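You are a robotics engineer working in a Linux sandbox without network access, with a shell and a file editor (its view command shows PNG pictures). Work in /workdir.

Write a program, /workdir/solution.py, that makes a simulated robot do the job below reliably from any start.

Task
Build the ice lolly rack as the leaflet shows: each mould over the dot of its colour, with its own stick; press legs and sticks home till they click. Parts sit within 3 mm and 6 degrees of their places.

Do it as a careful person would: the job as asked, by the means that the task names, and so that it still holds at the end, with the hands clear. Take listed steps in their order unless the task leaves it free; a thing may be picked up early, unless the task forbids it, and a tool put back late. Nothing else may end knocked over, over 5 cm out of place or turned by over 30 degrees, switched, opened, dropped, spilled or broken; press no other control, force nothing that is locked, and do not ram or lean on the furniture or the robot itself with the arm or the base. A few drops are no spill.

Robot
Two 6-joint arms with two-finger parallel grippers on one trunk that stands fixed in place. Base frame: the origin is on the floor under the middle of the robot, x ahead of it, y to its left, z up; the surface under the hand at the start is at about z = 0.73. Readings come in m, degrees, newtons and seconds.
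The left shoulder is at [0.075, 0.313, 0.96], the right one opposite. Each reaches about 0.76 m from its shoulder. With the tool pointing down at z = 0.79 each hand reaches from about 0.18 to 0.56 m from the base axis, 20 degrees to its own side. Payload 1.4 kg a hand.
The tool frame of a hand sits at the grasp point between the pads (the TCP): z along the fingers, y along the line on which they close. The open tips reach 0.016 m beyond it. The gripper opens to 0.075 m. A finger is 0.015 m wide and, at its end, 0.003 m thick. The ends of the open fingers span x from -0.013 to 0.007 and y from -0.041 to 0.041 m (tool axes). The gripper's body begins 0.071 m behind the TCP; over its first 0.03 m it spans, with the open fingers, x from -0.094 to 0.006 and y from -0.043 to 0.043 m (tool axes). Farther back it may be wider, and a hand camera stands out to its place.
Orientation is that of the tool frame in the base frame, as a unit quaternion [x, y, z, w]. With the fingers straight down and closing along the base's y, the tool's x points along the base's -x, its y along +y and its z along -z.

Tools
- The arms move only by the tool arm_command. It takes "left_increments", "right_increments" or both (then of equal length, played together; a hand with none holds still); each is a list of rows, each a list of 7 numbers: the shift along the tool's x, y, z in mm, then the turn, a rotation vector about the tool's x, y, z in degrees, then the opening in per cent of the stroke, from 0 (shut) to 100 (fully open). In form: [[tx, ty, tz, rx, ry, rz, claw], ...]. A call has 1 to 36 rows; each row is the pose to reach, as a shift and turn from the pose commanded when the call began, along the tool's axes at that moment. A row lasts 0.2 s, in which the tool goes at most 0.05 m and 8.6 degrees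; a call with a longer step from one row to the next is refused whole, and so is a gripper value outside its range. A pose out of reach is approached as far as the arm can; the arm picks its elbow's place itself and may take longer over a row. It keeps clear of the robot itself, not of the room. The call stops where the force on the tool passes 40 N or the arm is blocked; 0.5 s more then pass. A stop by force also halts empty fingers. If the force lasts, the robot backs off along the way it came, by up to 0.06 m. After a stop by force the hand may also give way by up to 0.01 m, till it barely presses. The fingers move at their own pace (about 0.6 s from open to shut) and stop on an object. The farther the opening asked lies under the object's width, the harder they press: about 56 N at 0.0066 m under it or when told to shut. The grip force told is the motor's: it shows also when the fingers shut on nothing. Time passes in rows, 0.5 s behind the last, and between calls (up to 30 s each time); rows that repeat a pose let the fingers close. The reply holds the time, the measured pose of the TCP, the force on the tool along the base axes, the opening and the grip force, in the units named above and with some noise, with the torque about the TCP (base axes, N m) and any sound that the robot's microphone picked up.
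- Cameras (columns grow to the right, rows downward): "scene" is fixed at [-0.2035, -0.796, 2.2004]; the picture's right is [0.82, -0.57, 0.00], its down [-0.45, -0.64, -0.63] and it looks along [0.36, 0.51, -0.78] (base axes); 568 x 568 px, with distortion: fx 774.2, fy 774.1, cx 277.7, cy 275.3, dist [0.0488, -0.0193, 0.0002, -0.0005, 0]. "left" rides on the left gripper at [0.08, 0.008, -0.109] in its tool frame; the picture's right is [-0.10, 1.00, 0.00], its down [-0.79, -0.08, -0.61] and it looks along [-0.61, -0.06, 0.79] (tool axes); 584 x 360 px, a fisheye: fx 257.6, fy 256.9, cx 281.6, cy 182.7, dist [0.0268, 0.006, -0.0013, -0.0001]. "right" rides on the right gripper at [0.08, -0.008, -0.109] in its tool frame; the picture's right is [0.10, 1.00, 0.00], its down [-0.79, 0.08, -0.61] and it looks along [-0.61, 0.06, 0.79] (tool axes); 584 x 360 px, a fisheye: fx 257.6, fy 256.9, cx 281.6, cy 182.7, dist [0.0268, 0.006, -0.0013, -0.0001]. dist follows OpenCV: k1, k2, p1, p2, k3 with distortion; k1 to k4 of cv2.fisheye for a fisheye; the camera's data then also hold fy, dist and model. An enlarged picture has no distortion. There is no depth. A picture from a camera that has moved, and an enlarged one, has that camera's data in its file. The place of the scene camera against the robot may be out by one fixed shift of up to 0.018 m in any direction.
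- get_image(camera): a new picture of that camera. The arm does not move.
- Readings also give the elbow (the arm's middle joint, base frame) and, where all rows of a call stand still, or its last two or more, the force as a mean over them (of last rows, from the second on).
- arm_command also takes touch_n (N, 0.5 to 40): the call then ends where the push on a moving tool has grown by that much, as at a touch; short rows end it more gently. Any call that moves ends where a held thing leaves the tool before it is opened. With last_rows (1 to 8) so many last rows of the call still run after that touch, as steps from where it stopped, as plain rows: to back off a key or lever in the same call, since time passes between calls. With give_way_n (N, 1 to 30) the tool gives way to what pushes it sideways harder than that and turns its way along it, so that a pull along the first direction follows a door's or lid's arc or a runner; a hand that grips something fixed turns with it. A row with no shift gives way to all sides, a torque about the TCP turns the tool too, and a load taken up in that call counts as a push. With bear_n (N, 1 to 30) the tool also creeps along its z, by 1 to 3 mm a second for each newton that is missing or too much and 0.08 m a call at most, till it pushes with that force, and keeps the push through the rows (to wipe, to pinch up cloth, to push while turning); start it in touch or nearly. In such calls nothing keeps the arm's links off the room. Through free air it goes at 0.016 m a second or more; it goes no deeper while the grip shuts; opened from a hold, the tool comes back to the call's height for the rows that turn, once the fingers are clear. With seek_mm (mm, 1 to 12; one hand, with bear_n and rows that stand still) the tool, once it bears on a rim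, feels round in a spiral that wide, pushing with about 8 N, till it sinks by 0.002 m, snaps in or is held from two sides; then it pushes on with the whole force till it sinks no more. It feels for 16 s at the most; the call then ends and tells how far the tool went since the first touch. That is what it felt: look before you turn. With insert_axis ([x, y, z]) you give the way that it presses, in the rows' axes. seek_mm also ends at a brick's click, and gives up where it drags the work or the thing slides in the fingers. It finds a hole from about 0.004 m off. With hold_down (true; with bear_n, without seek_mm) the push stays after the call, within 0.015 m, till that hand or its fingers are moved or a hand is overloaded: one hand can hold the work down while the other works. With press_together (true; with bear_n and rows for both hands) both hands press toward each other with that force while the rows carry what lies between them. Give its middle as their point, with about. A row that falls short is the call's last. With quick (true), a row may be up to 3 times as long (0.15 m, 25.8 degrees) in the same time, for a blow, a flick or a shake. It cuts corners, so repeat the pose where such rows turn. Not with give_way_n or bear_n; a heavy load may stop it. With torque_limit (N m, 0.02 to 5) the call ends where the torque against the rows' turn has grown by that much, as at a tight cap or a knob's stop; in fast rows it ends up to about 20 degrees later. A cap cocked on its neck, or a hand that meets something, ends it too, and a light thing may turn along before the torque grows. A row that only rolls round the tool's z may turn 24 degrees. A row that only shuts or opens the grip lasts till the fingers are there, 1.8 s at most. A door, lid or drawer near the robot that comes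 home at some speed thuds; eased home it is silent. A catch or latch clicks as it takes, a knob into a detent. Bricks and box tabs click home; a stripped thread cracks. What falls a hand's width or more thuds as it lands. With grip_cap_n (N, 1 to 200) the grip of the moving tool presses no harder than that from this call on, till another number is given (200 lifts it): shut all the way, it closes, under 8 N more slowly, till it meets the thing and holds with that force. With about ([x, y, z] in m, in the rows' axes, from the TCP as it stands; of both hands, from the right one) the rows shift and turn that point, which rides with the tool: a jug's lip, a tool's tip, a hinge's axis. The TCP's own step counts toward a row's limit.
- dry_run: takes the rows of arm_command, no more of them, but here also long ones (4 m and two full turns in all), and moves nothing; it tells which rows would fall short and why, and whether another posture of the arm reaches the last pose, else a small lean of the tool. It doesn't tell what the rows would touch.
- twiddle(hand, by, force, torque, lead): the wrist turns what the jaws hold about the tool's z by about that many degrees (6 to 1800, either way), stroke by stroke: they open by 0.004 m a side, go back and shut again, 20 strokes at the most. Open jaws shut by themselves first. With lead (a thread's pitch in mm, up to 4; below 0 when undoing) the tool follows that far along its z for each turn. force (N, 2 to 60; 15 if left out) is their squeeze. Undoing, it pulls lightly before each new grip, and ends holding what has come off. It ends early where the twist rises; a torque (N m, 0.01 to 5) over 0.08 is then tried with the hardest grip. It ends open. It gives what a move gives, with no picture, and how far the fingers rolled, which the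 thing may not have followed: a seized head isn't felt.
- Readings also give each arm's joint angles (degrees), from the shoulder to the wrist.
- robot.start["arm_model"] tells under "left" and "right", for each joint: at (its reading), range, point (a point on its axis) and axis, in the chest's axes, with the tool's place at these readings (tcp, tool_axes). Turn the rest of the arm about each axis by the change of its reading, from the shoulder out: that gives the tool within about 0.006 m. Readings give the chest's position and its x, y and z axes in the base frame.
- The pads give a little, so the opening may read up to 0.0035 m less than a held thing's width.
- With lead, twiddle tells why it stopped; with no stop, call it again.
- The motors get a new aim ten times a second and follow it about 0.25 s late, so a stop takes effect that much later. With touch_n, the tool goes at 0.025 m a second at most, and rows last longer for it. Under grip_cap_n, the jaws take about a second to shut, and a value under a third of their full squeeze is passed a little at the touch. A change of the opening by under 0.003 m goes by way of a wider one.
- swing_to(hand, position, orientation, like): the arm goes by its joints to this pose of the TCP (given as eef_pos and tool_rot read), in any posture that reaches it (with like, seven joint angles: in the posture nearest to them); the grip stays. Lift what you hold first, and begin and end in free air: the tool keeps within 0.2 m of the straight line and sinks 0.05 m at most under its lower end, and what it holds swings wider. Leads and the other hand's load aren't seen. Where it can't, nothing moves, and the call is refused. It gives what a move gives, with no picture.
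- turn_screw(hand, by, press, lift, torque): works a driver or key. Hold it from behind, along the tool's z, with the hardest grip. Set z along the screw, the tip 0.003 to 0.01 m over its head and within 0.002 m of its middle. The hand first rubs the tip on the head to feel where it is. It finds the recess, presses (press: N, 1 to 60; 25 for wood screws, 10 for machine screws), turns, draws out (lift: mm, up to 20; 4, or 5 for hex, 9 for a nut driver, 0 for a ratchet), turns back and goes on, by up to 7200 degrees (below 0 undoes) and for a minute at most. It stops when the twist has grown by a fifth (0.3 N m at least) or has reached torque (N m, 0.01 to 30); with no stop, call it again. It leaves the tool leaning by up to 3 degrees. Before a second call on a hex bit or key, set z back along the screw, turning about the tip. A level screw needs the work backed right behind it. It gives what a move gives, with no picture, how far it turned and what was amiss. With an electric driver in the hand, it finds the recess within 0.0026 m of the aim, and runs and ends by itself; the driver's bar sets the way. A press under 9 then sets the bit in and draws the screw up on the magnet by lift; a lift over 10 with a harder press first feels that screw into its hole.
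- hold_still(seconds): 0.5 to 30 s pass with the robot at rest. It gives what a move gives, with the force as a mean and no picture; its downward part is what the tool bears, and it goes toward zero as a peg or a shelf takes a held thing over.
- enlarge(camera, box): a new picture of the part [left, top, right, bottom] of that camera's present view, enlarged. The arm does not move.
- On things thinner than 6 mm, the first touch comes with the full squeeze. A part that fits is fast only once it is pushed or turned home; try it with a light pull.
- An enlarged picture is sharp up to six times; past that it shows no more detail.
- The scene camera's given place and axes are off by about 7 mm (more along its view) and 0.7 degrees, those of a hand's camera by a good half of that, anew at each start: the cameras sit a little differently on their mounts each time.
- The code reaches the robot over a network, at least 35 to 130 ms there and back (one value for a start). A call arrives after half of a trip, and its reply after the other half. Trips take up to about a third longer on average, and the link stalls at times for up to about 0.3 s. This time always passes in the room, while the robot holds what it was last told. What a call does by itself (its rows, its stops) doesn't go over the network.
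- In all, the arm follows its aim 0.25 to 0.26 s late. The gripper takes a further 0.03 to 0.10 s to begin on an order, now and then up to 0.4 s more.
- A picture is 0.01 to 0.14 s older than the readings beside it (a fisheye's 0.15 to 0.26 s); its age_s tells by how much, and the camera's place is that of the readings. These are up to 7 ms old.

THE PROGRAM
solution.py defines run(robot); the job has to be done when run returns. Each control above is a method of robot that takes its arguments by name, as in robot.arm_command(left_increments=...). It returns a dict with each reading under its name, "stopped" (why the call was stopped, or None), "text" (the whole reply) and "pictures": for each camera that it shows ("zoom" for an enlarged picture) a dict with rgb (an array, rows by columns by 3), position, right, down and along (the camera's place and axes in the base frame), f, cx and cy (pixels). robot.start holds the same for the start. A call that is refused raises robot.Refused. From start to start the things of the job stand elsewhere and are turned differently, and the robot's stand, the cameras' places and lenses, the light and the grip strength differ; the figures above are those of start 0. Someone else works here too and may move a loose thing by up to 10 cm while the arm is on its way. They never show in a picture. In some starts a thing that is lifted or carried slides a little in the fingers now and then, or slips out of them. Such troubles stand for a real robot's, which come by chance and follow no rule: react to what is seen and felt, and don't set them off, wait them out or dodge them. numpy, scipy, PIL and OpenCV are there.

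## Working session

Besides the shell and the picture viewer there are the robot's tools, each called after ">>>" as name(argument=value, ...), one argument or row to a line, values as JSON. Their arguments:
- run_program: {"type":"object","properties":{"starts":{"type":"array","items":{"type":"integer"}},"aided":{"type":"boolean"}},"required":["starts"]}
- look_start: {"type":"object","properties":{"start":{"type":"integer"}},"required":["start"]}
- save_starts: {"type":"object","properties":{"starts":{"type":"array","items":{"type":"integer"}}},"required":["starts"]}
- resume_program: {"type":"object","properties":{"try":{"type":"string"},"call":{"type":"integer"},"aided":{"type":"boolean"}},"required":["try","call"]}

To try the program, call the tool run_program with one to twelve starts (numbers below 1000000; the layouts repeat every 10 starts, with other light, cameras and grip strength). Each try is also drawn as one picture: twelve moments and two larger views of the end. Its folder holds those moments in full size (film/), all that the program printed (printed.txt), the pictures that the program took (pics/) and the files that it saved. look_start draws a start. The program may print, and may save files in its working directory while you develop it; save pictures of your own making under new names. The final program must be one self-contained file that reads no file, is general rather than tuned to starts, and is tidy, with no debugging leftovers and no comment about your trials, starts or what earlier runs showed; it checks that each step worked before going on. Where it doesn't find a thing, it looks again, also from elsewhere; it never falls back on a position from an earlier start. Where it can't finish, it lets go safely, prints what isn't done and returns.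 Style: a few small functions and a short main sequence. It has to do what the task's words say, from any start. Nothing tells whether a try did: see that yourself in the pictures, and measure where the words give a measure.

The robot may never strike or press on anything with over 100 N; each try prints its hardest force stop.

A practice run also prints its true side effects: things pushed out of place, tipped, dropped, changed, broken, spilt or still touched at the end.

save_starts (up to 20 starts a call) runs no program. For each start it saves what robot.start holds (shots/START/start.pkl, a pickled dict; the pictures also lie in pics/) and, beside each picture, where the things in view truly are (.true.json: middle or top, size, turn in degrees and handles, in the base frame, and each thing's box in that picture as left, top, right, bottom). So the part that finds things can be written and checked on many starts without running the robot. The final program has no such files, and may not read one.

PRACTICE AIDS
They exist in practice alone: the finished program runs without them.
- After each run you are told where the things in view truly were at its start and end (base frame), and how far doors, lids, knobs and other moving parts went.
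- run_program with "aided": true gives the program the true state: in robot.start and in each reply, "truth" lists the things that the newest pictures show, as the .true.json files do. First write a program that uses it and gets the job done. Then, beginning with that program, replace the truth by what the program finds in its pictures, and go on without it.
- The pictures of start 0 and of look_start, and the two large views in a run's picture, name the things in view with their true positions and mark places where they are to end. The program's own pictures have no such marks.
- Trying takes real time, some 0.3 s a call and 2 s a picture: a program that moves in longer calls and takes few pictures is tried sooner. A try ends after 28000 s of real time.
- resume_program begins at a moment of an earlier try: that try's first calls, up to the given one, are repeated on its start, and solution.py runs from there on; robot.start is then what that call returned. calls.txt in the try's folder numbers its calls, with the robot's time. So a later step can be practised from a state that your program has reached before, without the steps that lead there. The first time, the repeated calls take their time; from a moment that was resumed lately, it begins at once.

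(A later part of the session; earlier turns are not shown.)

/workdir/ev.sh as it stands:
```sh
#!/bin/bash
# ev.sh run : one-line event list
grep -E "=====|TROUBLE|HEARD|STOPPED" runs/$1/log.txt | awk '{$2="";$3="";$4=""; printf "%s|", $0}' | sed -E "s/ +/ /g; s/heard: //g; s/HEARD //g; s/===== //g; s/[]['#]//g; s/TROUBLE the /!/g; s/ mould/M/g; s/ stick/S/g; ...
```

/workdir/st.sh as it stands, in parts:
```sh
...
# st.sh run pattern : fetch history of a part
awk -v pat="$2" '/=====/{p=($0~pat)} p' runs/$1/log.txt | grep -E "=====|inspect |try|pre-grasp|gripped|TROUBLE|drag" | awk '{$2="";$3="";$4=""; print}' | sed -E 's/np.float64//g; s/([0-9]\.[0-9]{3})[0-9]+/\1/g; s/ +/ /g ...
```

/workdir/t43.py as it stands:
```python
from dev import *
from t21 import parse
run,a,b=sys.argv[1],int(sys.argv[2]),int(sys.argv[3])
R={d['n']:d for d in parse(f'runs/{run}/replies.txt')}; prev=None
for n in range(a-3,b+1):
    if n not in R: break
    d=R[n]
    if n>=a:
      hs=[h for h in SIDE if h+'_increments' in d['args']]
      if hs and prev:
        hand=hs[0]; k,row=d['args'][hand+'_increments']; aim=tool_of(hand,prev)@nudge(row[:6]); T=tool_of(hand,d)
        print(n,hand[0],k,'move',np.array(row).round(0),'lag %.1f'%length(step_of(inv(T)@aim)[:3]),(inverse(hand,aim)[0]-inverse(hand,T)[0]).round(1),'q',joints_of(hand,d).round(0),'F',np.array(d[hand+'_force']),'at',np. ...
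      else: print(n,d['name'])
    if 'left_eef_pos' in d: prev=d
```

>>> run_program(
  starts=[80,81,82,83,84,85,86,87,88,89],
  aided=true,
)

```text
start 80: the program ran to its end; ended at 2148 s after 1221 calls; force stops 0; side effects: none; picture: runs/025_start80/film.png
truly, at the start (base frame, m): drip pan middle [0.37, -0.21, 0.752], turned -90.0 degrees; rack plate middle [0.33, 0.09, 0.756], turned -90.0 degrees; lolly mould middle [0.63, 0.425, 0.77], turned 12.0 degrees; lolly mould middle [0.45, 0.513, 0.781], turned 88.0 degrees; lolly mould middle [0.443, 0.341, 0.781], turned -97.0 degrees; lolly mould middle [0.49, 0.411, 0.781], turned -44.0 degrees; lolly mould middle [0.563, 0.191, 0.781], turned 98.0 degrees; lolly mould middle [0.502, 0.282, 0.781], turned 176.0 degrees; rack leg middle [0.375, 0.425, 0.791], turned -90.0 degrees; rack leg middle [0.375, 0.345, 0.791], turned -90.0 degrees; lolly stick middle [0.471, -0.215, 0.758], turned 30.0 degrees; lolly stick middle [0.652, -0.138, 0.745], turned 97.0 degrees; lolly stick middle [0.458, -0.323, 0.753], turned 142.0 degrees; lolly stick middle [0.441, -0.285, 0.754], turned 48.0 degrees; lolly stick middle [0.577, -0.026, 0.758], turned -159.0 degrees; lolly stick middle [0.284, -0.15, 0.76], turned 26.0 degrees
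truly, at the end (base frame, m): drip pan middle [0.453, 0.092, 0.758], turned -90.0 degrees; rack plate middle [0.454, 0.09, 0.833], turned -90.0 degrees; lolly mould middle [0.453, 0.191, 0.812], turned -90.0 degrees; lolly mould middle [0.455, 0.151, 0.812], turned 91.0 degrees; lolly mould middle [0.455, 0.109, 0.812], turned -90.0 degrees; lolly mould middle [0.454, 0.069, 0.812], turned -90.0 degrees; lolly mould middle [0.454, 0.031, 0.812], turned 90.0 degrees; lolly mould middle [0.453, -0.011, 0.812], turned -89.0 degrees; rack leg middle [0.453, -0.046, 0.796], turned 90.0 degrees; rack leg middle [0.453, 0.228, 0.796], turned -90.0 degrees; lolly stick middle [0.454, 0.191, 0.842], turned -90.0 degrees; lolly stick middle [0.455, 0.151, 0.842], turned 90.0 degrees; lolly stick middle [0.455, 0.109, 0.842], turned -91.0 degrees; lolly stick middle [0.453, 0.069, 0.842], turned 89.0 degrees; lolly stick middle [0.454, 0.031, 0.842], turned -90.0 degrees; lolly stick middle [0.453, -0.011, 0.842], turned -90.0 degrees
neither hand can get at the orange stick.
neither hand can get at the orange stick.
All parts are in place.

start 81: the program ran to its end; ended at 2534 s after 1434 calls; force stops 0; side effects: none; picture: runs/025_start81/film.png
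truly, at the start (base frame, m): drip pan middle [0.404, -0.433, 0.752], turned -110.0 degrees; rack plate middle [0.38, -0.06, 0.756], turned -90.0 degrees; lolly mould middle [0.337, 0.254, 0.781], turned -26.0 degrees; lolly mould middle [0.521, 0.132, 0.781], turned -67.0 degrees; lolly mould middle [0.701, 0.274, 0.77], turned -3.0 degrees; lolly mould middle [0.392, 0.361, 0.781], turned -41.0 degrees; lolly mould middle [0.714, 0.323, 0.743], turned -33.0 degrees; lolly mould middle [0.537, 0.35, 0.781], turned 156.0 degrees; rack leg middle [0.425, 0.275, 0.791], turned -90.0 degrees; rack leg middle [0.425, 0.195, 0.791], turned -90.0 degrees; lolly stick middle [0.615, -0.033, 0.758], turned 176.0 degrees; lolly stick middle [0.683, -0.466, 0.742], turned -172.0 degrees; lolly stick middle [0.603, -0.118, 0.758], turned -98.0 degrees; lolly stick middle [0.473, -0.253, 0.758], turned -164.0 degrees; lolly stick middle [0.678, -0.656, 0.747], turned 146.0 degrees; lolly stick middle [0.568, -0.255, 0.758], turned 158.0 degrees
truly, at the end (base frame, m): drip pan middle [0.504, -0.06, 0.758], turned 90.0 degrees; rack plate middle [0.504, -0.059, 0.833], turned 90.0 degrees; lolly mould middle [0.503, 0.041, 0.812], turned -90.0 degrees; lolly mould middle [0.503, 0.002, 0.812], turned -89.0 degrees; lolly mould middle [0.503, -0.039, 0.812], turned -90.0 degrees; lolly mould middle [0.504, -0.08, 0.812], turned -90.0 degrees; lolly mould middle [0.503, -0.119, 0.812], turned -89.0 degrees; lolly mould middle [0.504, -0.16, 0.812], turned 91.0 degrees; rack leg middle [0.504, 0.077, 0.796], turned -90.0 degrees; rack leg middle [0.505, -0.197, 0.796], turned -90.0 degrees; lolly stick middle [0.504, 0.041, 0.842], turned 91.0 degrees; lolly stick middle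 [0.502, 0.002, 0.842], turned 90.0 degrees; lolly stick middle [0.504, -0.039, 0.843], turned 90.0 degrees; lolly stick middle [0.503, -0.08, 0.842], turned 89.0 degrees; lolly stick middle [0.503, -0.119, 0.842], turned 91.0 degrees; lolly stick middle [0.503, -0.16, 0.842], turned 91.0 degrees
neither hand can get at the blue mould.
the fingers have missed the blue mould.
neither hand can get at the orange stick.
the fingers have missed the yellow stick.
the blue stick has left the hand.
neither hand can get at the purple stick.
no finger reaches the spot to press on.
the fingers have missed the orange stick.
All parts are in place.

start 82: the program ran to its end; ended at 2142 s after 1234 calls; force stops 0; side effects: none; picture: runs/025_start82/film.png
truly, at the start (base frame, m): drip pan middle [0.394, -0.444, 0.752], turned 100.0 degrees; rack plate middle [0.33, -0.06, 0.756], turned -90.0 degrees; lolly mould middle [0.482, 0.267, 0.781], turned 18.0 degrees; lolly mould middle [0.299, 0.149, 0.781], turned -180.0 degrees; lolly mould middle [0.633, 0.218, 0.77], turned 75.0 degrees; lolly mould middle [0.549, 0.04, 0.781], turned -29.0 degrees; lolly mould middle [0.473, 0.336, 0.781], turned 179.0 degrees; lolly mould middle [0.366, 0.351, 0.781], turned 161.0 degrees; rack leg middle [0.375, 0.275, 0.791], turned -90.0 degrees; rack leg middle [0.375, 0.195, 0.791], turned -90.0 degrees; lolly stick middle [0.482, -0.427, 0.758], turned -54.0 degrees; lolly stick middle [0.477, -0.259, 0.758], turned 18.0 degrees; lolly stick middle [0.606, -0.489, 0.747], turned 108.0 degrees; lolly stick middle [0.647, -0.316, 0.746], turned -85.0 degrees; lolly stick middle [0.369, -0.206, 0.758], turned 139.0 degrees; lolly stick middle [0.602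, -0.411, 0.76], turned -175.0 degrees
truly, at the end (base frame, m): drip pan middle [0.455, -0.06, 0.758], turned 89.0 degrees; rack plate middle [0.455, -0.061, 0.833], turned -90.0 degrees; lolly mould middle [0.456, 0.039, 0.812], turned 90.0 degrees; lolly mould middle [0.455, -0.001, 0.812], turned 90.0 degrees; lolly mould middle [0.456, -0.041, 0.812], turned 90.0 degrees; lolly mould middle [0.455, -0.08, 0.812], turned -90.0 degrees; lolly mould middle [0.455, -0.12, 0.812], turned 89.0 degrees; lolly mould middle [0.454, -0.16, 0.812], turned 90.0 degrees; rack leg middle [0.454, 0.077, 0.796], turned -90.0 degrees; rack leg middle [0.455, -0.197, 0.796], turned -90.0 degrees; lolly stick middle [0.456, 0.039, 0.842], turned -91.0 degrees; lolly stick middle [0.456, -0.001, 0.842], turned 88.0 degrees; lolly stick middle [0.455, -0.041, 0.842], turned 90.0 degrees; lolly stick middle [0.456, -0.08, 0.842], turned 88.0 degrees; lolly stick middle [0.455, -0.12, 0.843], turned -90.0 degrees; lolly stick middle [0.454, -0.16, 0.842], turned -90.0 degrees
the fingers have missed the yellow stick.
the left arm finds no free way.
All parts are in place.

start 83: the program ran to its end; ended at 2702 s after 1504 calls; force stops 0; side effects: none; picture: runs/025_start83/film.png
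truly, at the start (base frame, m): drip pan middle [0.305, -0.334, 0.752], turned 85.0 degrees; rack plate middle [0.33, 0.04, 0.756], turned -90.0 degrees; lolly mould middle [0.614, 0.493, 0.775], turned -7.0 degrees; lolly mould middle [0.503, 0.413, 0.754], turned -96.0 degrees; lolly mould middle [0.599, 0.299, 0.782], turned 13.0 degrees; lolly mould middle [0.393, 0.435, 0.781], turned -53.0 degrees; lolly mould middle [0.55, 0.019, 0.781], turned -70.0 degrees; lolly mould middle [0.46, 0.329, 0.781], turned 137.0 degrees; rack leg middle [0.375, 0.375, 0.791], turned -90.0 degrees; rack leg middle [0.375, 0.295, 0.791], turned -90.0 degrees; lolly stick middle [0.483, -0.285, 0.758], turned -166.0 degrees; lolly stick middle [0.398, -0.144, 0.758], turned -156.0 degrees; lolly stick middle [0.471, -0.436, 0.756], turned -172.0 degrees; lolly stick middle [0.536, -0.088, 0.758], turned 50.0 degrees; lolly stick middle [0.468, -0.169, 0.758], turned -161.0 degrees; lolly stick middle [0.477, -0.357, 0.758], turned 35.0 degrees
truly, at the end (base frame, m): drip pan middle [0.456, 0.039, 0.758], turned -91.0 degrees; rack plate middle [0.455, 0.039, 0.833], turned -91.0 degrees; lolly mould middle [0.457, 0.14, 0.812], turned -91.0 degrees; lolly mould middle [0.455, 0.1, 0.812], turned -91.0 degrees; lolly mould middle [0.456, 0.06, 0.812], turned -91.0 degrees; lolly mould middle [0.455, 0.02, 0.812], turned -91.0 degrees; lolly mould middle [0.454, -0.02, 0.812], turned -91.0 degrees; lolly mould middle [0.453, -0.062, 0.812], turned 89.0 degrees; rack leg middle [0.456, 0.176, 0.796], turned 89.0 degrees; rack leg middle [0.454, -0.098, 0.796], turned -91.0 degrees; lolly stick middle [0.457, 0.14, 0.842], turned -91.0 degrees; lolly stick middle [0.455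, 0.1, 0.842], turned -91.0 degrees; lolly stick middle [0.456, 0.06, 0.842], turned 90.0 degrees; lolly stick middle [0.456, 0.02, 0.842], turned -91.0 degrees; lolly stick middle [0.453, -0.02, 0.842], turned 89.0 degrees; lolly stick middle [0.454, -0.062, 0.842], turned 90.0 degrees
the pan is caught on something.
neither hand can get at the orange mould.
the fingers have missed the orange mould.
the fingers have missed the orange mould.
neither hand can get at the orange mould.
neither hand can get at the orange mould.
the orange mould has left the hand.
All parts are in place.

start 84: the program ran to its end; ended at 2224 s after 1288 calls; force stops 0; side effects: none; picture: runs/025_start84/film.png
truly, at the start (base frame, m): drip pan middle [0.42, -0.31, 0.752], turned -90.0 degrees; rack plate middle [0.38, -0.01, 0.756], turned -90.0 degrees; lolly mould middle [0.7, 0.415, 0.77], turned 130.0 degrees; lolly mould middle [0.5, 0.441, 0.776], turned 4.0 degrees; lolly mould middle [0.692, 0.266, 0.77], turned 143.0 degrees; lolly mould middle [0.411, 0.413, 0.781], turned 69.0 degrees; lolly mould middle [0.558, 0.4, 0.782], turned 22.0 degrees; lolly mould middle [0.597, 0.006, 0.781], turned -141.0 degrees; rack leg middle [0.425, 0.325, 0.791], turned -90.0 degrees; rack leg middle [0.425, 0.245, 0.791], turned -90.0 degrees; lolly stick middle [0.499, -0.332, 0.758], turned 146.0 degrees; lolly stick middle [0.601, -0.063, 0.758], turned -154.0 degrees; lolly stick middle [0.516, -0.233, 0.758], turned -18.0 degrees; lolly stick middle [0.684, -0.417, 0.747], turned 94.0 degrees; lolly stick middle [0.594, -0.124, 0.758], turned -151.0 degrees; lolly stick middle [0.521, -0.405, 0.758], turned -150.0 degrees
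truly, at the end (base frame, m): drip pan middle [0.504, -0.012, 0.758], turned -91.0 degrees; rack plate middle [0.506, -0.011, 0.833], turned -90.0 degrees; lolly mould middle [0.507, 0.088, 0.812], turned 90.0 degrees; lolly mould middle [0.505, 0.048, 0.812], turned -90.0 degrees; lolly mould middle [0.505, 0.008, 0.812], turned 90.0 degrees; lolly mould middle [0.505, -0.032, 0.812], turned 90.0 degrees; lolly mould middle [0.505, -0.072, 0.812], turned 90.0 degrees; lolly mould middle [0.504, -0.11, 0.812], turned -90.0 degrees; rack leg middle [0.506, 0.127, 0.796], turned -90.0 degrees; rack leg middle [0.504, -0.147, 0.796], turned -90.0 degrees; lolly stick middle [0.507, 0.088, 0.842], turned 89.0 degrees; lolly stick middle [0.505, 0.048, 0.843], turned 89.0 degrees; lolly stick middle [0.505, 0.008, 0.842], turned 89.0 degrees; lolly stick middle [0.505, -0.032, 0.842], turned -91.0 degrees; lolly stick middle [0.504, -0.072, 0.842], turned -91.0 degrees; lolly stick middle [0.503, -0.11, 0.842], turned 89.0 degrees
the blue mould is caught on something.
All parts are in place.

start 85: the program ran to its end; ended at 1871 s after 1136 calls; force stops 0; side effects: none; picture: runs/025_start85/film.png
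truly, at the start (base frame, m): drip pan middle [0.461, -0.433, 0.752], turned -85.0 degrees; rack plate middle [0.33, -0.01, 0.756], turned -90.0 degrees; lolly mould middle [0.46, 0.188, 0.781], turned -69.0 degrees; lolly mould middle [0.358, 0.29, 0.781], turned -91.0 degrees; lolly mould middle [0.449, 0.315, 0.781], turned -54.0 degrees; lolly mould middle [0.425, 0.438, 0.777], turned -152.0 degrees; lolly mould middle [0.645, 0.298, 0.77], turned 58.0 degrees; lolly mould middle [0.495, 0.384, 0.781], turned 16.0 degrees; rack leg middle [0.375, 0.325, 0.791], turned -90.0 degrees; rack leg middle [0.375, 0.245, 0.791], turned -90.0 degrees; lolly stick middle [0.294, -0.236, 0.758], turned -90.0 degrees; lolly stick middle [0.401, -0.188, 0.758], turned -78.0 degrees; lolly stick middle [0.634, -0.294, 0.742], turned -178.0 degrees; lolly stick middle [0.594, -0.36, 0.758], turned 5.0 degrees; lolly stick middle [0.379, -0.254, 0.758], turned 158.0 degrees; lolly stick middle [0.542, -0.013, 0.753], turned 180.0 degrees
truly, at the end (base frame, m): drip pan middle [0.454, -0.01, 0.758], turned -90.0 degrees; rack plate middle [0.455, -0.011, 0.833], turned -90.0 degrees; lolly mould middle [0.454, 0.088, 0.812], turned -89.0 degrees; lolly mould middle [0.455, 0.048, 0.812], turned -90.0 degrees; lolly mould middle [0.456, 0.009, 0.812], turned -89.0 degrees; lolly mould middle [0.456, -0.032, 0.812], turned -90.0 degrees; lolly mould middle [0.456, -0.072, 0.812], turned 90.0 degrees; lolly mould middle [0.454, -0.11, 0.812], turned 90.0 degrees; rack leg middle [0.455, 0.126, 0.796], turned 90.0 degrees; rack leg middle [0.455, -0.148, 0.796], turned -90.0 degrees; lolly stick middle [0.454, 0.088, 0.842], turned -89.0 degrees; lolly stick middle [0.454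, 0.048, 0.843], turned 90.0 degrees; lolly stick middle [0.455, 0.009, 0.842], turned 91.0 degrees; lolly stick middle [0.457, -0.032, 0.842], turned 89.0 degrees; lolly stick middle [0.455, -0.072, 0.842], turned 90.0 degrees; lolly stick middle [0.454, -0.109, 0.842], turned -90.0 degrees
the right arm falls short.
All parts are in place.

start 86: the program ran to its end; ended at 1982 s after 1151 calls; force stops 0; side effects: none; picture: runs/025_start86/film.png
truly, at the start (base frame, m): drip pan middle [0.32, -0.31, 0.752], turned -90.0 degrees; rack plate middle [0.28, -0.01, 0.756], turned -90.0 degrees; lolly mould middle [0.475, 0.437, 0.77], turned -88.0 degrees; lolly mould middle [0.285, 0.406, 0.781], turned 61.0 degrees; lolly mould middle [0.41, 0.242, 0.781], turned -37.0 degrees; lolly mould middle [0.589, 0.425, 0.77], turned 67.0 degrees; lolly mould middle [0.609, 0.239, 0.743], turned 174.0 degrees; lolly mould middle [0.513, -0.031, 0.781], turned -105.0 degrees; rack leg middle [0.325, 0.325, 0.791], turned -90.0 degrees; rack leg middle [0.325, 0.245, 0.791], turned -90.0 degrees; lolly stick middle [0.481, -0.507, 0.747], turned -124.0 degrees; lolly stick middle [0.441, -0.287, 0.758], turned 99.0 degrees; lolly stick middle [0.252, -0.359, 0.758], turned 96.0 degrees; lolly stick middle [0.545, -0.374, 0.758], turned -28.0 degrees; lolly stick middle [0.417, -0.206, 0.757], turned -129.0 degrees; lolly stick middle [0.433, -0.368, 0.758], turned 29.0 degrees
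truly, at the end (base frame, m): drip pan middle [0.404, -0.012, 0.758], turned 89.0 degrees; rack plate middle [0.405, -0.011, 0.833], turned -90.0 degrees; lolly mould middle [0.406, 0.09, 0.812], turned -90.0 degrees; lolly mould middle [0.406, 0.05, 0.812], turned 91.0 degrees; lolly mould middle [0.406, 0.01, 0.812], turned -91.0 degrees; lolly mould middle [0.406, -0.031, 0.812], turned 89.0 degrees; lolly mould middle [0.405, -0.071, 0.812], turned -89.0 degrees; lolly mould middle [0.405, -0.11, 0.812], turned -90.0 degrees; rack leg middle [0.405, 0.126, 0.796], turned -91.0 degrees; rack leg middle [0.404, -0.148, 0.796], turned -90.0 degrees; lolly stick middle [0.406, 0.09, 0.843], turned -90.0 degrees; lolly stick middle [0.406, 0.05, 0.842], turned -90.0 degrees; lolly stick middle [0.407, 0.01, 0.842], turned 90.0 degrees; lolly stick middle [0.405, -0.031, 0.842], turned 89.0 degrees; lolly stick middle [0.405, -0.071, 0.842], turned -90.0 degrees; lolly stick middle [0.405, -0.11, 0.842], turned 90.0 degrees
All parts are in place.

start 87: the program ran to its end; ended at 1988 s after 1186 calls; force stops 0; side effects: none; picture: runs/025_start87/film.png
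truly, at the start (base frame, m): drip pan middle [0.376, -0.415, 0.752], turned 85.0 degrees; rack plate middle [0.28, -0.01, 0.756], turned -90.0 degrees; lolly mould middle [0.299, 0.206, 0.781], turned 94.0 degrees; lolly mould middle [0.584, 0.318, 0.77], turned 89.0 degrees; lolly mould middle [0.525, -0.129, 0.781], turned 139.0 degrees; lolly mould middle [0.25, 0.317, 0.781], turned 132.0 degrees; lolly mould middle [0.392, 0.39, 0.781], turned 38.0 degrees; lolly mould middle [0.511, 0.014, 0.781], turned 26.0 degrees; rack leg middle [0.325, 0.325, 0.791], turned -90.0 degrees; rack leg middle [0.325, 0.245, 0.791], turned -90.0 degrees; lolly stick middle [0.556, -0.507, 0.747], turned 50.0 degrees; lolly stick middle [0.297, -0.284, 0.758], turned 174.0 degrees; lolly stick middle [0.25, -0.364, 0.758], turned 92.0 degrees; lolly stick middle [0.399, -0.247, 0.758], turned -141.0 degrees; lolly stick middle [0.459, -0.265, 0.758], turned 59.0 degrees; lolly stick middle [0.569, -0.394, 0.752], turned 179.0 degrees
truly, at the end (base frame, m): drip pan middle [0.404, -0.012, 0.758], turned 90.0 degrees; rack plate middle [0.405, -0.011, 0.833], turned -90.0 degrees; lolly mould middle [0.405, 0.09, 0.812], turned 89.0 degrees; lolly mould middle [0.405, 0.051, 0.812], turned 90.0 degrees; lolly mould middle [0.405, 0.01, 0.812], turned 89.0 degrees; lolly mould middle [0.404, -0.031, 0.812], turned 89.0 degrees; lolly mould middle [0.405, -0.069, 0.812], turned -90.0 degrees; lolly mould middle [0.403, -0.109, 0.812], turned 90.0 degrees; rack leg middle [0.405, 0.127, 0.796], turned -90.0 degrees; rack leg middle [0.405, -0.147, 0.796], turned -90.0 degrees; lolly stick middle [0.405, 0.09, 0.842], turned 89.0 degrees; lolly stick middle [0.405, 0.051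, 0.842], turned -89.0 degrees; lolly stick middle [0.405, 0.01, 0.842], turned -90.0 degrees; lolly stick middle [0.403, -0.031, 0.842], turned -91.0 degrees; lolly stick middle [0.405, -0.069, 0.842], turned 90.0 degrees; lolly stick middle [0.403, -0.109, 0.842], turned 89.0 degrees
the fingers have missed the leg.
All parts are in place.

start 88: the program ran to its end; ended at 2499 s after 1457 calls; force stops 0; side effects: none; picture: runs/025_start88/film.png
truly, at the start (base frame, m): drip pan middle [0.423, -0.466, 0.752], turned -70.0 degrees; rack plate middle [0.38, -0.06, 0.756], turned -90.0 degrees; lolly mould middle [0.68, 0.236, 0.77], turned -38.0 degrees; lolly mould middle [0.74, 0.398, 0.743], turned 14.0 degrees; lolly mould middle [0.38, 0.139, 0.781], turned -120.0 degrees; lolly mould middle [0.466, 0.336, 0.781], turned -112.0 degrees; lolly mould middle [0.532, 0.256, 0.781], turned 1.0 degrees; lolly mould middle [0.605, 0.326, 0.784], turned -146.0 degrees; rack leg middle [0.425, 0.275, 0.791], turned -90.0 degrees; rack leg middle [0.425, 0.195, 0.791], turned -90.0 degrees; lolly stick middle [0.591, -0.016, 0.758], turned 45.0 degrees; lolly stick middle [0.546, -0.539, 0.747], turned -66.0 degrees; lolly stick middle [0.348, -0.221, 0.759], turned 28.0 degrees; lolly stick middle [0.535, -0.389, 0.758], turned 168.0 degrees; lolly stick middle [0.624, -0.059, 0.758], turned -85.0 degrees; lolly stick middle [0.548, -0.473, 0.75], turned 90.0 degrees
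truly, at the end (base frame, m): drip pan middle [0.502, -0.061, 0.758], turned -89.0 degrees; rack plate middle [0.502, -0.061, 0.833], turned -90.0 degrees; lolly mould middle [0.502, 0.039, 0.812], turned -90.0 degrees; lolly mould middle [0.501, -0.002, 0.812], turned 90.0 degrees; lolly mould middle [0.501, -0.042, 0.812], turned -89.0 degrees; lolly mould middle [0.503, -0.082, 0.812], turned -90.0 degrees; lolly mould middle [0.503, -0.122, 0.812], turned 91.0 degrees; lolly mould middle [0.502, -0.162, 0.812], turned -90.0 degrees; rack leg middle [0.502, 0.077, 0.796], turned -90.0 degrees; rack leg middle [0.503, -0.197, 0.796], turned -90.0 degrees; lolly stick middle [0.502, 0.039, 0.842], turned 87.0 degrees; lolly stick middle [0.501, -0.002, 0.842], turned -89.0 degrees; lolly stick middle [0.501, -0.042, 0.842], turned 91.0 degrees; lolly stick middle [0.503, -0.082, 0.842], turned 89.0 degrees; lolly stick middle [0.503, -0.122, 0.842], turned -88.0 degrees; lolly stick middle [0.502, -0.162, 0.842], turned 91.0 degrees
neither hand can get at the orange mould.
neither hand can get at the orange mould.
the fingers have missed the orange mould.
the fingers have missed the orange mould.
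neither hand can get at the orange mould.
the fingers have missed the orange mould.
neither hand can get at the orange mould.
the blue stick has left the hand.
All parts are in place.

start 89: the program ran to its end; ended at 1159 s after 776 calls; force stops 0; side effects: lolly plate on the floor; picture: runs/025_start89/film.png
truly, at the start (base frame, m): drip pan middle [0.237, -0.392, 0.752], turned -90.0 degrees; rack plate middle [0.23, -0.06, 0.756], turned -90.0 degrees; lolly mould middle [0.401, 0.353, 0.781], turned 35.0 degrees; lolly mould middle [0.389, 0.191, 0.781], turned 46.0 degrees; lolly mould middle [0.502, 0.365, 0.782], turned 48.0 degrees; lolly mould middle [0.311, 0.131, 0.781], turned 169.0 degrees; lolly mould middle [0.526, 0.199, 0.77], turned -159.0 degrees; lolly mould middle [0.326, 0.354, 0.781], turned 147.0 degrees; rack leg middle [0.275, 0.275, 0.791], turned -90.0 degrees; rack leg middle [0.275, 0.195, 0.791], turned -90.0 degrees; lolly stick middle [0.445, 0.0, 0.758], turned 49.0 degrees; lolly stick middle [0.54, -0.41, 0.743], turned 150.0 degrees; lolly stick middle [0.451, -0.175, 0.758], turned 147.0 degrees; lolly stick middle [0.446, -0.383, 0.758], turned -9.0 degrees; lolly stick middle [0.302, -0.276, 0.758], turned -63.0 degrees; lolly stick middle [0.363, -0.449, 0.758], turned -33.0 degrees
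truly, at the end (base frame, m): drip pan middle [0.355, -0.061, 0.758], turned 89.0 degrees; lolly mould middle [0.401, 0.353, 0.781], turned 35.0 degrees; lolly mould middle [0.389, 0.191, 0.781], turned 46.0 degrees; lolly mould middle [0.502, 0.365, 0.782], turned 48.0 degrees; lolly mould middle [0.311, 0.131, 0.781], turned 169.0 degrees; lolly mould middle [0.526, 0.199, 0.77], turned -159.0 degrees; lolly mould middle [0.326, 0.354, 0.781], turned 147.0 degrees; rack leg middle [0.355, 0.077, 0.796], turned -90.0 degrees; rack leg middle [0.354, -0.197, 0.796], turned -90.0 degrees; lolly stick middle [0.445, 0.0, 0.758], turned 49.0 degrees; lolly stick middle [0.54, -0.41, 0.743], turned 150.0 degrees; lolly stick middle [0.451, -0.175, 0.758], turned 147.0 degrees; lolly stick middle [0.446, -0.383, 0.758], turned -9.0 degrees; lolly stick middle [0.302, -0.276, 0.758], turned -63.0 degrees; lolly stick middle [0.363, -0.449, 0.758], turned -33.0 degrees; checked tea towel middle [0.274, 0.53, 0.748], its own corners [[0.365, 0.647, 0.766], [0.18, 0.638, 0.735], [0.207, 0.425, 0.735], [0.378, 0.425, 0.735]], 37% lying open
the fingers have missed the plate.
the plate is not to be seen.
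the plate is not to be seen.
the plate is not to be seen.
the plate is not to be seen.
the plate is not to be seen.
the plate is not to be seen.
Not in place: plate, red mould, orange mould, yellow mould, green mould, blue mould, purple mould, red stick, orange stick, yellow stick, green stick, blue stick, purple stick.
```

```bash
cd /workdir; ./ev.sh 025_start89; awk '/===== plate/{p=1} p' runs/025_start89/log.txt | head -30 | awk '{$2="";$3="";$4=""; print}' | sed -E 's/np.float64//g; s/([0-9]\.[0-9]{3})[0-9]+/\1/g; s/ +/ /g' | cut -c1-200
```

```text
141 pan|187 leg|229 +|237 leg|278 +|280 -|304 -|305 +|322 +|325 plate|342 thudthud|343 thud|343 !fingers have missed the plate|343 plate 1|431 !plate is not to be seen|431 plate 4|499 !plate is not to be seen|499 plate 7|567 !plate is not to be seen|567 plate 10|636 !plate is not to be seen|636 plate 13|706 !plate is not to be seen|706 plate 16|775 !plate is not to be seen|

#325 ===== plate 0
#332 inspect 0.990 [-0.02 0.84 0.4 -0.09 -0.37 0.05] [027]
#332 try right 1.034 [ 1. 0. 3.34 1.29 181.01 -11.23 -0.17]
#336 pre-grasp 0.889 [ 0.02 -0.12 0.21 -0.06 -0.04 0.03] [028]
#341 gripped [ 0.01 -0.15 -0.71 0.36 0.04 -0.36] 0.009 0.056
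#342 HEARD ['heard: thud, thud']
#343 HEARD ['heard: thud']
#343 TROUBLE the fingers have missed the plate
#343 ===== plate 1
#350 inspect 0.048 [ 0.99 3.6 0.3 -0.16 0.51 0.61] [029]
#350 inspect wider 0.02 0.048 [030]
#360 inspect wider 0.13 0.048 [031]
#431 TROUBLE the plate is not to be seen
#431 ===== plate 4
#499 TROUBLE the plate is not to be seen
#499 ===== plate 7
#567 TROUBLE the plate is not to be seen
#567 ===== plate 10
#636 TROUBLE the plate is not to be seen
#636 ===== plate 13
#706 TROUBLE the plate is not to be seen
#706 ===== plate 16
#775 TROUBLE the plate is not to be seen
```

View /workdir/runs/025_start89/film.png

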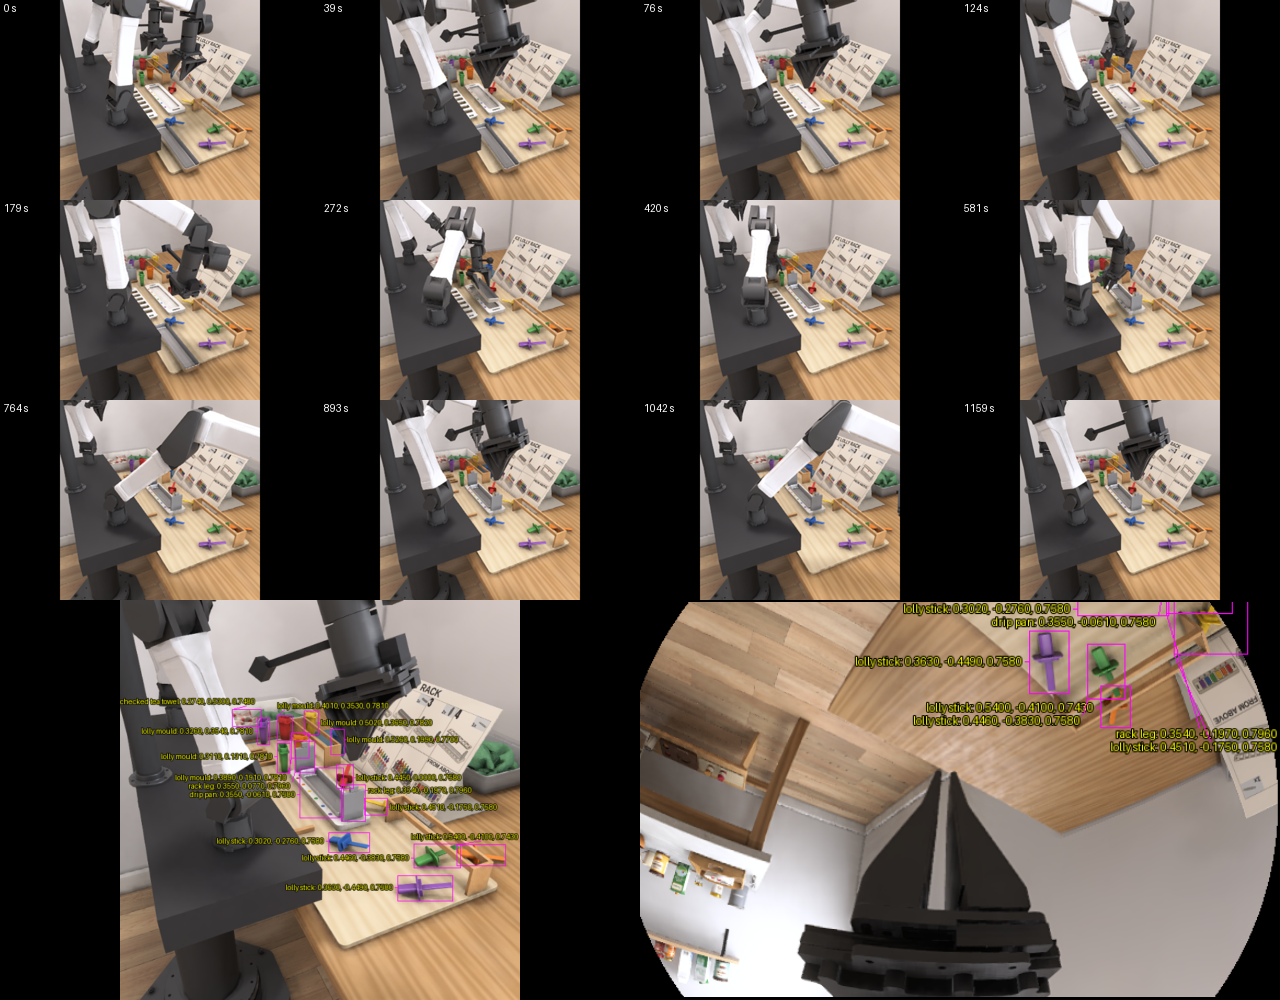

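```bash
cd /workdir; python3 t43.py 025_start89 332 344 | cut -c1-200; sed -n '/^## 340 /,/^## 344 /p' runs/025_start89/replies.txt | grep -v "^left_\|^chest\|elbow\|joint" | cut -c1-200; for r in runs/02[345]_*; do awk -v r=$r '/===== plate/{p=1} /===== (red|or|ye|gr|bl|pu)/{p=0} p&&/ try |gripped|watch/{if(!s[$5]++){$1="";$2="";$3="";$4=""; printf "%s |", $0}} END{print r}' $r/log.txt | sed -E 's/np.float64//g; s/([0-9]\.[0-9]{3})[0-9]+/\1/g; s/ +/ /g' | cut -c1-250; done
```

```text
332 enlarge
333 r 3 move [ 0.  0.  0. -0.  0. -0. 97.] lag 1.1 [ 0.2 -0.1  0.2 -0.1 -0.  -0.1] q [62. 27. 95. 66. 15. 86.] F [-0.2 -0.8 -1.3] at [0.22 0.   0.87] 
334 r 18 move [ -16.  -33.   47.  -27.   10. -109.   97.] lag 2.2 [-0.4 -0.3  0.7 -0.5 -0.5 -0.2] q [ 56.  28. 104.  53.  -8. -31.] F [ 0.2 -0.5 -0.2] at [ 0.23 -0.04  0.84] 
335 hold_still
336 enlarge
337 r 5 move [ 2. -3. 31. -0. -0. -0. 97.] lag 1.4 [-0.1  0.5 -0.3  0.2 -0.1 -0.1] q [ 56.  30. 108.  46.  -9. -31.] F [-0.3  0.7  1.6] at [ 0.23 -0.05  0.81] 
338 r 6 move [ 1.  1. 36. -0.  0.  0. 97.] lag 2.1 [ 0.3 -0.2  0.4 -0.3  0.   0.5] q [ 56.  35. 110.  40.  -9. -31.] F [ 0.  -0.1  0.4] at [ 0.22 -0.05  0.77] 
339 r 2 move [ 0.  2.  1.  0. -0.  0. 97.] lag 2.1 [ 0.2 -0.3 -0.2  0.2  0.3 -0. ] q [ 56.  35. 111.  39.  -9. -30.] F [ 1.2 -0.1 -0.4] at [ 0.22 -0.05  0.77] 
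340 r 2 move [-1. -0. -2.  0.  0. -0. 97.] lag 1.0 [ 0.1 -0.2  0.1 -0.1  0.3 -0.1] q [ 57.  35. 111.  40.  -9. -30.] F [-0.9 -2.   0.7] at [ 0.22 -0.05  0.77] 
341 r 3 move [ 0. -0.  0. -0.  0. -0.  0.] lag 17.6 [-0.5  1.5  0.5 -4.2  1.1 -0.6] q [ 57.  33. 110.  44. -10. -29.] F [0.8 2.  7.7] at [ 0.21 -0.05  0.79] 
342 r 3 move [ 0. -0.  0. -0.  0. -0. 97.] lag 15.1 [ 0.1 -1.2 -0.5  4.  -1.2  0.2] q [ 57.  34. 111.  40.  -9. -30.] F [-0.1 -1.5  1.4] at [ 0.22 -0.05  0.77] thud, thud
343 r 11 move [ -1.   3. -65.   0.   0.  -0.  97.] lag 4.6 [ 0.2 -0.3 -0.7  0.7  0.3  0.2] q [ 56.  27. 106.  52.  -9. -31.] F [-0.4 -0.3 -0.5] at [ 0.23 -0.05  0.83] thud
344 r 3 move [ 0. -0.  0. -0.  0.  0. 27.] lag 1.2 [-0.1  0.1  0.1 -0.  -0.6 -0.2] q [ 56.  27. 106.  52.  -8. -31.] F [0.1 0.4 0. ] at [ 0.23 -0.05  0.83] 
## 340 arm_command {'right_increments': (2, [-0.994, -0.291, -1.881, 0.403, 0.015, -0.24, 97.487])} 
 t: 553.8
right_eef_pos: [0.2211, -0.0467, 0.7718]
right_tool_rot: [-0.681, 0.726, 0.068, -0.06]
right_force: [-0.9, -2.0, 0.7]
right_torque: [-0.01, -0.03, 0.02]
right_opening: 0.0735
right_grip_force: 0.1
## 341 arm_command {'right_increments': (3, [0.0, -0.0, 0.0, -0.0, 0.0, -0.0, 0.0])} 
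 t: 555.5
right_eef_pos: [0.2104, -0.0513, 0.785]
right_tool_rot: [-0.678, 0.727, 0.072, -0.082]
right_force: [0.8, 2.0, 7.7]
right_mean force: [0.68, 1.64, 5.3]
right_torque: [-0.24, 0.39, 0.05]
right_opening: 0.0096
right_grip_force: 57.7
## 342 arm_command {'right_increments': (3, [0.0, -0.0, 0.0, -0.0, 0.0, -0.0, 97.487])} 
 t: 557.1
right_eef_pos: [0.2187, -0.0458, 0.7736]
right_tool_rot: [-0.682, 0.726, 0.067, -0.06]
right_force: [-0.1, -1.5, 1.4]
right_mean force: [-0.74, -0.49, 1.89]
right_torque: [0.02, 0.0, 0.01]
right_opening: 0.0732
right_grip_force: 0.2
heard: thud, thud
## 343 arm_command {'right_increments': (11, [-0.839, 3.08, -65.464, 0.452, 0.062, -0.233, 97.487])} 
 t: 559.9
right_eef_pos: [0.2268, -0.0476, 0.8344]
right_tool_rot: [-0.683, 0.725, 0.066, -0.06]
right_force: [-0.4, -0.3, -0.5]
right_torque: [0.03, 0.02, -0.01]
right_opening: 0.0732
right_grip_force: 0.1
heard: thud
## 344 arm_command {'right_increments': (3, [0.0, -0.0, 0.0, -0.0, 0.0, 0.0, 26.667])} 
 try left 0.562 [ 1. 1. 0.94 -3. 184.1 -1.94 0.99] | gripped [ 0.02 -0.4 -0.1 -0.13 -0.24 0.13] 0.055 0.056 | watch 0.717 1.352 [ 0.13 0. 3.11 0.32 -1.32 -0.22] 0.055 [039] |runs/023_start50
 try right 0.737 [ 1. 0. 0.22 -1.65 143.31 1.15 3.73] | gripped [-0.18 -0.22 -0.22 -0.05 -0.14 0.04] 0.055 0.056 | watch 0.673 1.63 [ 0.41 -0.3 -0.53 -1.19 0.11 -3.41] 0.055 [037] |runs/023_start51
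 try right 0.627 [ 1. 0. -0.27 -4.84 153.48 -0.53 -0.64] | gripped [ 1.1 1.05 -0.01 -0.1 -0.11 -0.45] 0.055 0.056 | watch 0.722 1.48 [ 2.06 0.39 4.02 0.52 -0.37 -0.1 ] 0.055 [033] |runs/023_start52
 try left 0.616 [ 1. 1. 0.19 -3.69 207.36 2.48 2.82] | gripped [-0.66 0.36 -0.57 0.06 -0.13 0.14] 0.055 0.056 | watch 0.685 1.503 [ 0.37 -0.58 0.64 -2.53 0.19 -2.58] 0.055 [035] |runs/023_start53
 try right 0.698 [ 1. 0. 0.54 -2.54 144.17 -1.6 -0.74] | gripped [-0.61 -0.18 -0.28 -0.3 -0.32 -0.4 ] 0.055 0.056 | watch 0.658 1.691 [-0.37 0.24 1.19 1.41 0.04 0.12] 0.055 [033] |runs/023_start54
 try left 0.561 [ 1. 1. 0.93 -4.76 200.15 -0.4 -0.91] | gripped [ 0.22 0.1 0.51 -0.14 -0.02 0.06] 0.055 0.056 | watch 0.699 1.395 [0.51 0.48 0.09 0.34 0.14 0.91] 0.055 [035] |runs/023_start55
runs/023_start56
 try left 0.520 [ 1. 1. 1.38 -3.93 189.57 1.02 -1.09] | gripped [ 0.19 -0.28 0.56 -0.04 0.12 -0.13] 0.055 0.056 | watch 0.772 1.26 [-0.97 -0.34 0.27 -2.01 -0.07 -2.36] 0.056 [036] |runs/023_start57
 try right 0.678 [ 1. 0. 1. -5. 144.83 0. 0. ] | gripped [-0.13 0.58 0.11 -0.17 0.14 -0.52] 0.055 0.056 | watch 0.632 1.7 [-0.33 0.51 0.84 1.69 -0.18 -2.36] 0.055 [037] |runs/023_start58
 try right 0.984 [ 1. 0. -5.42 -0.5 183.61 -10.43 3.99] | gripped [-0.95 0.36 -0.99 0.12 0.05 0.08] 0.055 0.056 | watch 0.61 1.379 [ 0.53 1.97 0.53 10.36 -0.55 -3.84] 0.055 [037] |runs/023_start59
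runs/023_start61
runs/023_start68
 try left 0.573 [ 1. 1. 3.82 -3.28 184.19 2.14 1.44] | gripped [ 0.12 -0.33 0.09 0.09 0. 0.29] 0.055 0.056 | watch 0.714 1.284 [ 0.35 -0.61 -0.42 -2.35 -0.05 -1.15] 0.055 [038] |runs/024_start70
 try right 0.667 [ 1. 0. 0.63 -3.61 146.52 1.52 0.03] | gripped [ 1.07 -0.01 -0.89 0.09 0.1 0.18] 0.055 0.056 | watch 0.664 1.66 [ 0.32 0.09 0.4 -1.08 0.1 -0.1 ] 0.055 [036] |runs/024_start71
 try right 0.608 [ 1. 0. -1.1 -1.71 164.16 -3.16 1.18] | gripped [-0.75 0.74 -1.06 0.22 -0.1 0.06] 0.055 0.056 | watch 0.745 1.283 [-0.29 0.51 0.09 3.52 0.02 -1.11] 0.055 [041] |runs/024_start72
 try left 0.591 [ 1. 1. -0.07 -3.78 201.8 0.22 -3.42] | gripped [-0.24 -0.22 -0.96 -0.02 -0.08 0.07] 0.055 0.056 | watch 0.726 1.434 [ 0.35 0.19 0.02 -0.28 0.22 3.39] 0.056 [035] |runs/024_start73
 try right 0.643 [ 1. 1. -0.74 -3.19 207.81 -1.6 -2.33] | gripped [-0.72 -0.28 -0.41 0.12 -0.09 -0.1 ] 0.056 0.056 | watch 0.663 1.536 [-1.48 0.62 0.57 2. 0.02 1.73] 0.056 [045] |runs/024_start74
 try left 0.667 [ 1. 1. 0.86 -2.5 209.87 0.55 -2.34] | gripped [-0.05 -1.24 0.22 0.43 -0.11 0.18] 0.055 0.056 | watch 0.679 1.517 [ 1.12 -0.43 -0.22 -0.17 0.23 2.34] 0.055 [035] |runs/024_start75
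 try left 0.576 [ 1. 1. 0.58 -1.93 191.96 -3.16 0.6 ] | gripped [ 0.65 0.25 -0.29 -0.14 -0.08 -0.13] 0.055 0.056 | watch 0.709 1.332 [ 0.33 0.59 -0.26 3.13 0.1 -0.71] 0.055 [037] |runs/024_start76
 try right 0.589 [ 1. 0. -0.95 -4.06 158.77 -1.52 0.91] | gripped [ 0.16 0.79 0.24 -0.24 0.2 -0.01] 0.055 0.056 | watch 0.671 1.431 [ 0.15 0.07 0.01 1.42 0.07 -0.98] 0.055 [037] |runs/024_start77
 try right 0.696 [ 1. 0. 1.96 -4.56 143.74 1.04 1.58] | gripped [-0.85 0.22 -0.26 -0.21 0.09 -0.08] 0.056 0.056 | watch 0.652 1.617 [ 0.61 0.36 0.1 -1.03 0.11 -1.55] 0.056 [035] |runs/024_start78
runs/024_start79
 try left 0.537 [ 1. 1. 2.46 -5.46 186.24 -0.8 -0.56] | gripped [-0.21 0.01 -0.45 -0.23 -0.21 -0.07] 0.055 0.056 | watch 0.782 1.332 [-0.2 -0.01 0.2 0.67 0.03 0.67] 0.055 [035] |runs/025_start80
 try right 0.904 [ 1. 1. 3.84 -2.71 161.95 2.34 1.43] | gripped [ 0.62 -1.04 0.09 0.24 0. 0.11] 0.055 0.056 | watch 0.755 1.538 [ 0.11 -0.01 -0.87 -1.98 0.23 -1.24] 0.055 [039] |runs/025_start81
 try right 0.531 [ 1. 0. -2.68 -6.34 171.41 -0.4 0.2 ] | gripped [ 0.2 0.67 -0.51 -0.02 0.05 -0.36] 0.055 0.056 | watch 0.703 1.309 [-0.32 0.22 0.15 0.72 -0.12 -0.45] 0.055 [033] |runs/025_start82
 try left 0.688 [ 1. 1. 1.8 -4.85 187.19 -0.12 0.43] | gripped [-1.11 0.1 -0.41 0.06 -0.31 0.37] 0.055 0.056 | watch 0.726 1.326 [ 0.92 0.04 -0.07 0.09 0.03 -0.28] 0.055 [045] |runs/025_start83
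 try right 0.768 [ 1. 0. 1.5 -1.59 141.08 -0.45 2.34] | gripped [-0.43 1.41 0.2 0.12 -0.27 -0.11] 0.055 0.056 | watch 0.647 1.695 [-0.32 0.11 0.93 0.75 0.28 -2.15] 0.055 [035] |runs/025_start84
 try left 0.590 [ 1. 1. 0.17 -3.41 204.39 -1.62 -1.96] | gripped [-0.85 0.28 -1.01 0.09 -0.11 0.28] 0.056 0.056 | watch 0.685 1.468 [-0.4 0.19 -0.03 1.82 -0.02 1.87] 0.056 [035] |runs/025_start85
 try right 0.546 [ 1. 0. -0.85 -2.43 166.09 -2.11 -1.04] | gripped [ 0.15 0.49 -0.68 0.07 0.01 -0.27] 0.055 0.056 | watch 0.756 1.304 [-0.64 0.92 0.1 2.38 -0.08 0.73] 0.055 [035] |runs/025_start86
 try left 0.534 [ 1. 0. -0.49 -2.55 165.63 3.15 0.83] | gripped [-0.16 -0.46 0.29 0.15 0.23 0.24] 0.055 0.056 | watch 0.767 1.4 [-0.87 -0.55 0.65 -3.11 -0.22 -0.57] 0.055 [038] |runs/025_start87
 try right 0.635 [ 1. 0. -0.51 -4.33 154.93 -1.28 -3.13] | gripped [-0.03 -0.37 -0.19 -0.01 -0.19 0. ] 0.056 0.056 | watch 0.675 1.456 [0.27 0.28 0.23 1.52 0.25 2.98] 0.056 [033] |runs/025_start88
 try right 1.034 [ 1. 0. 3.34 1.29 181.01 -11.23 -0.17] | gripped [ 0.01 -0.15 -0.71 0.36 0.04 -0.36] 0.009 0.056 |runs/025_start89
```

View /workdir/runs/025_start89/n028.jpg

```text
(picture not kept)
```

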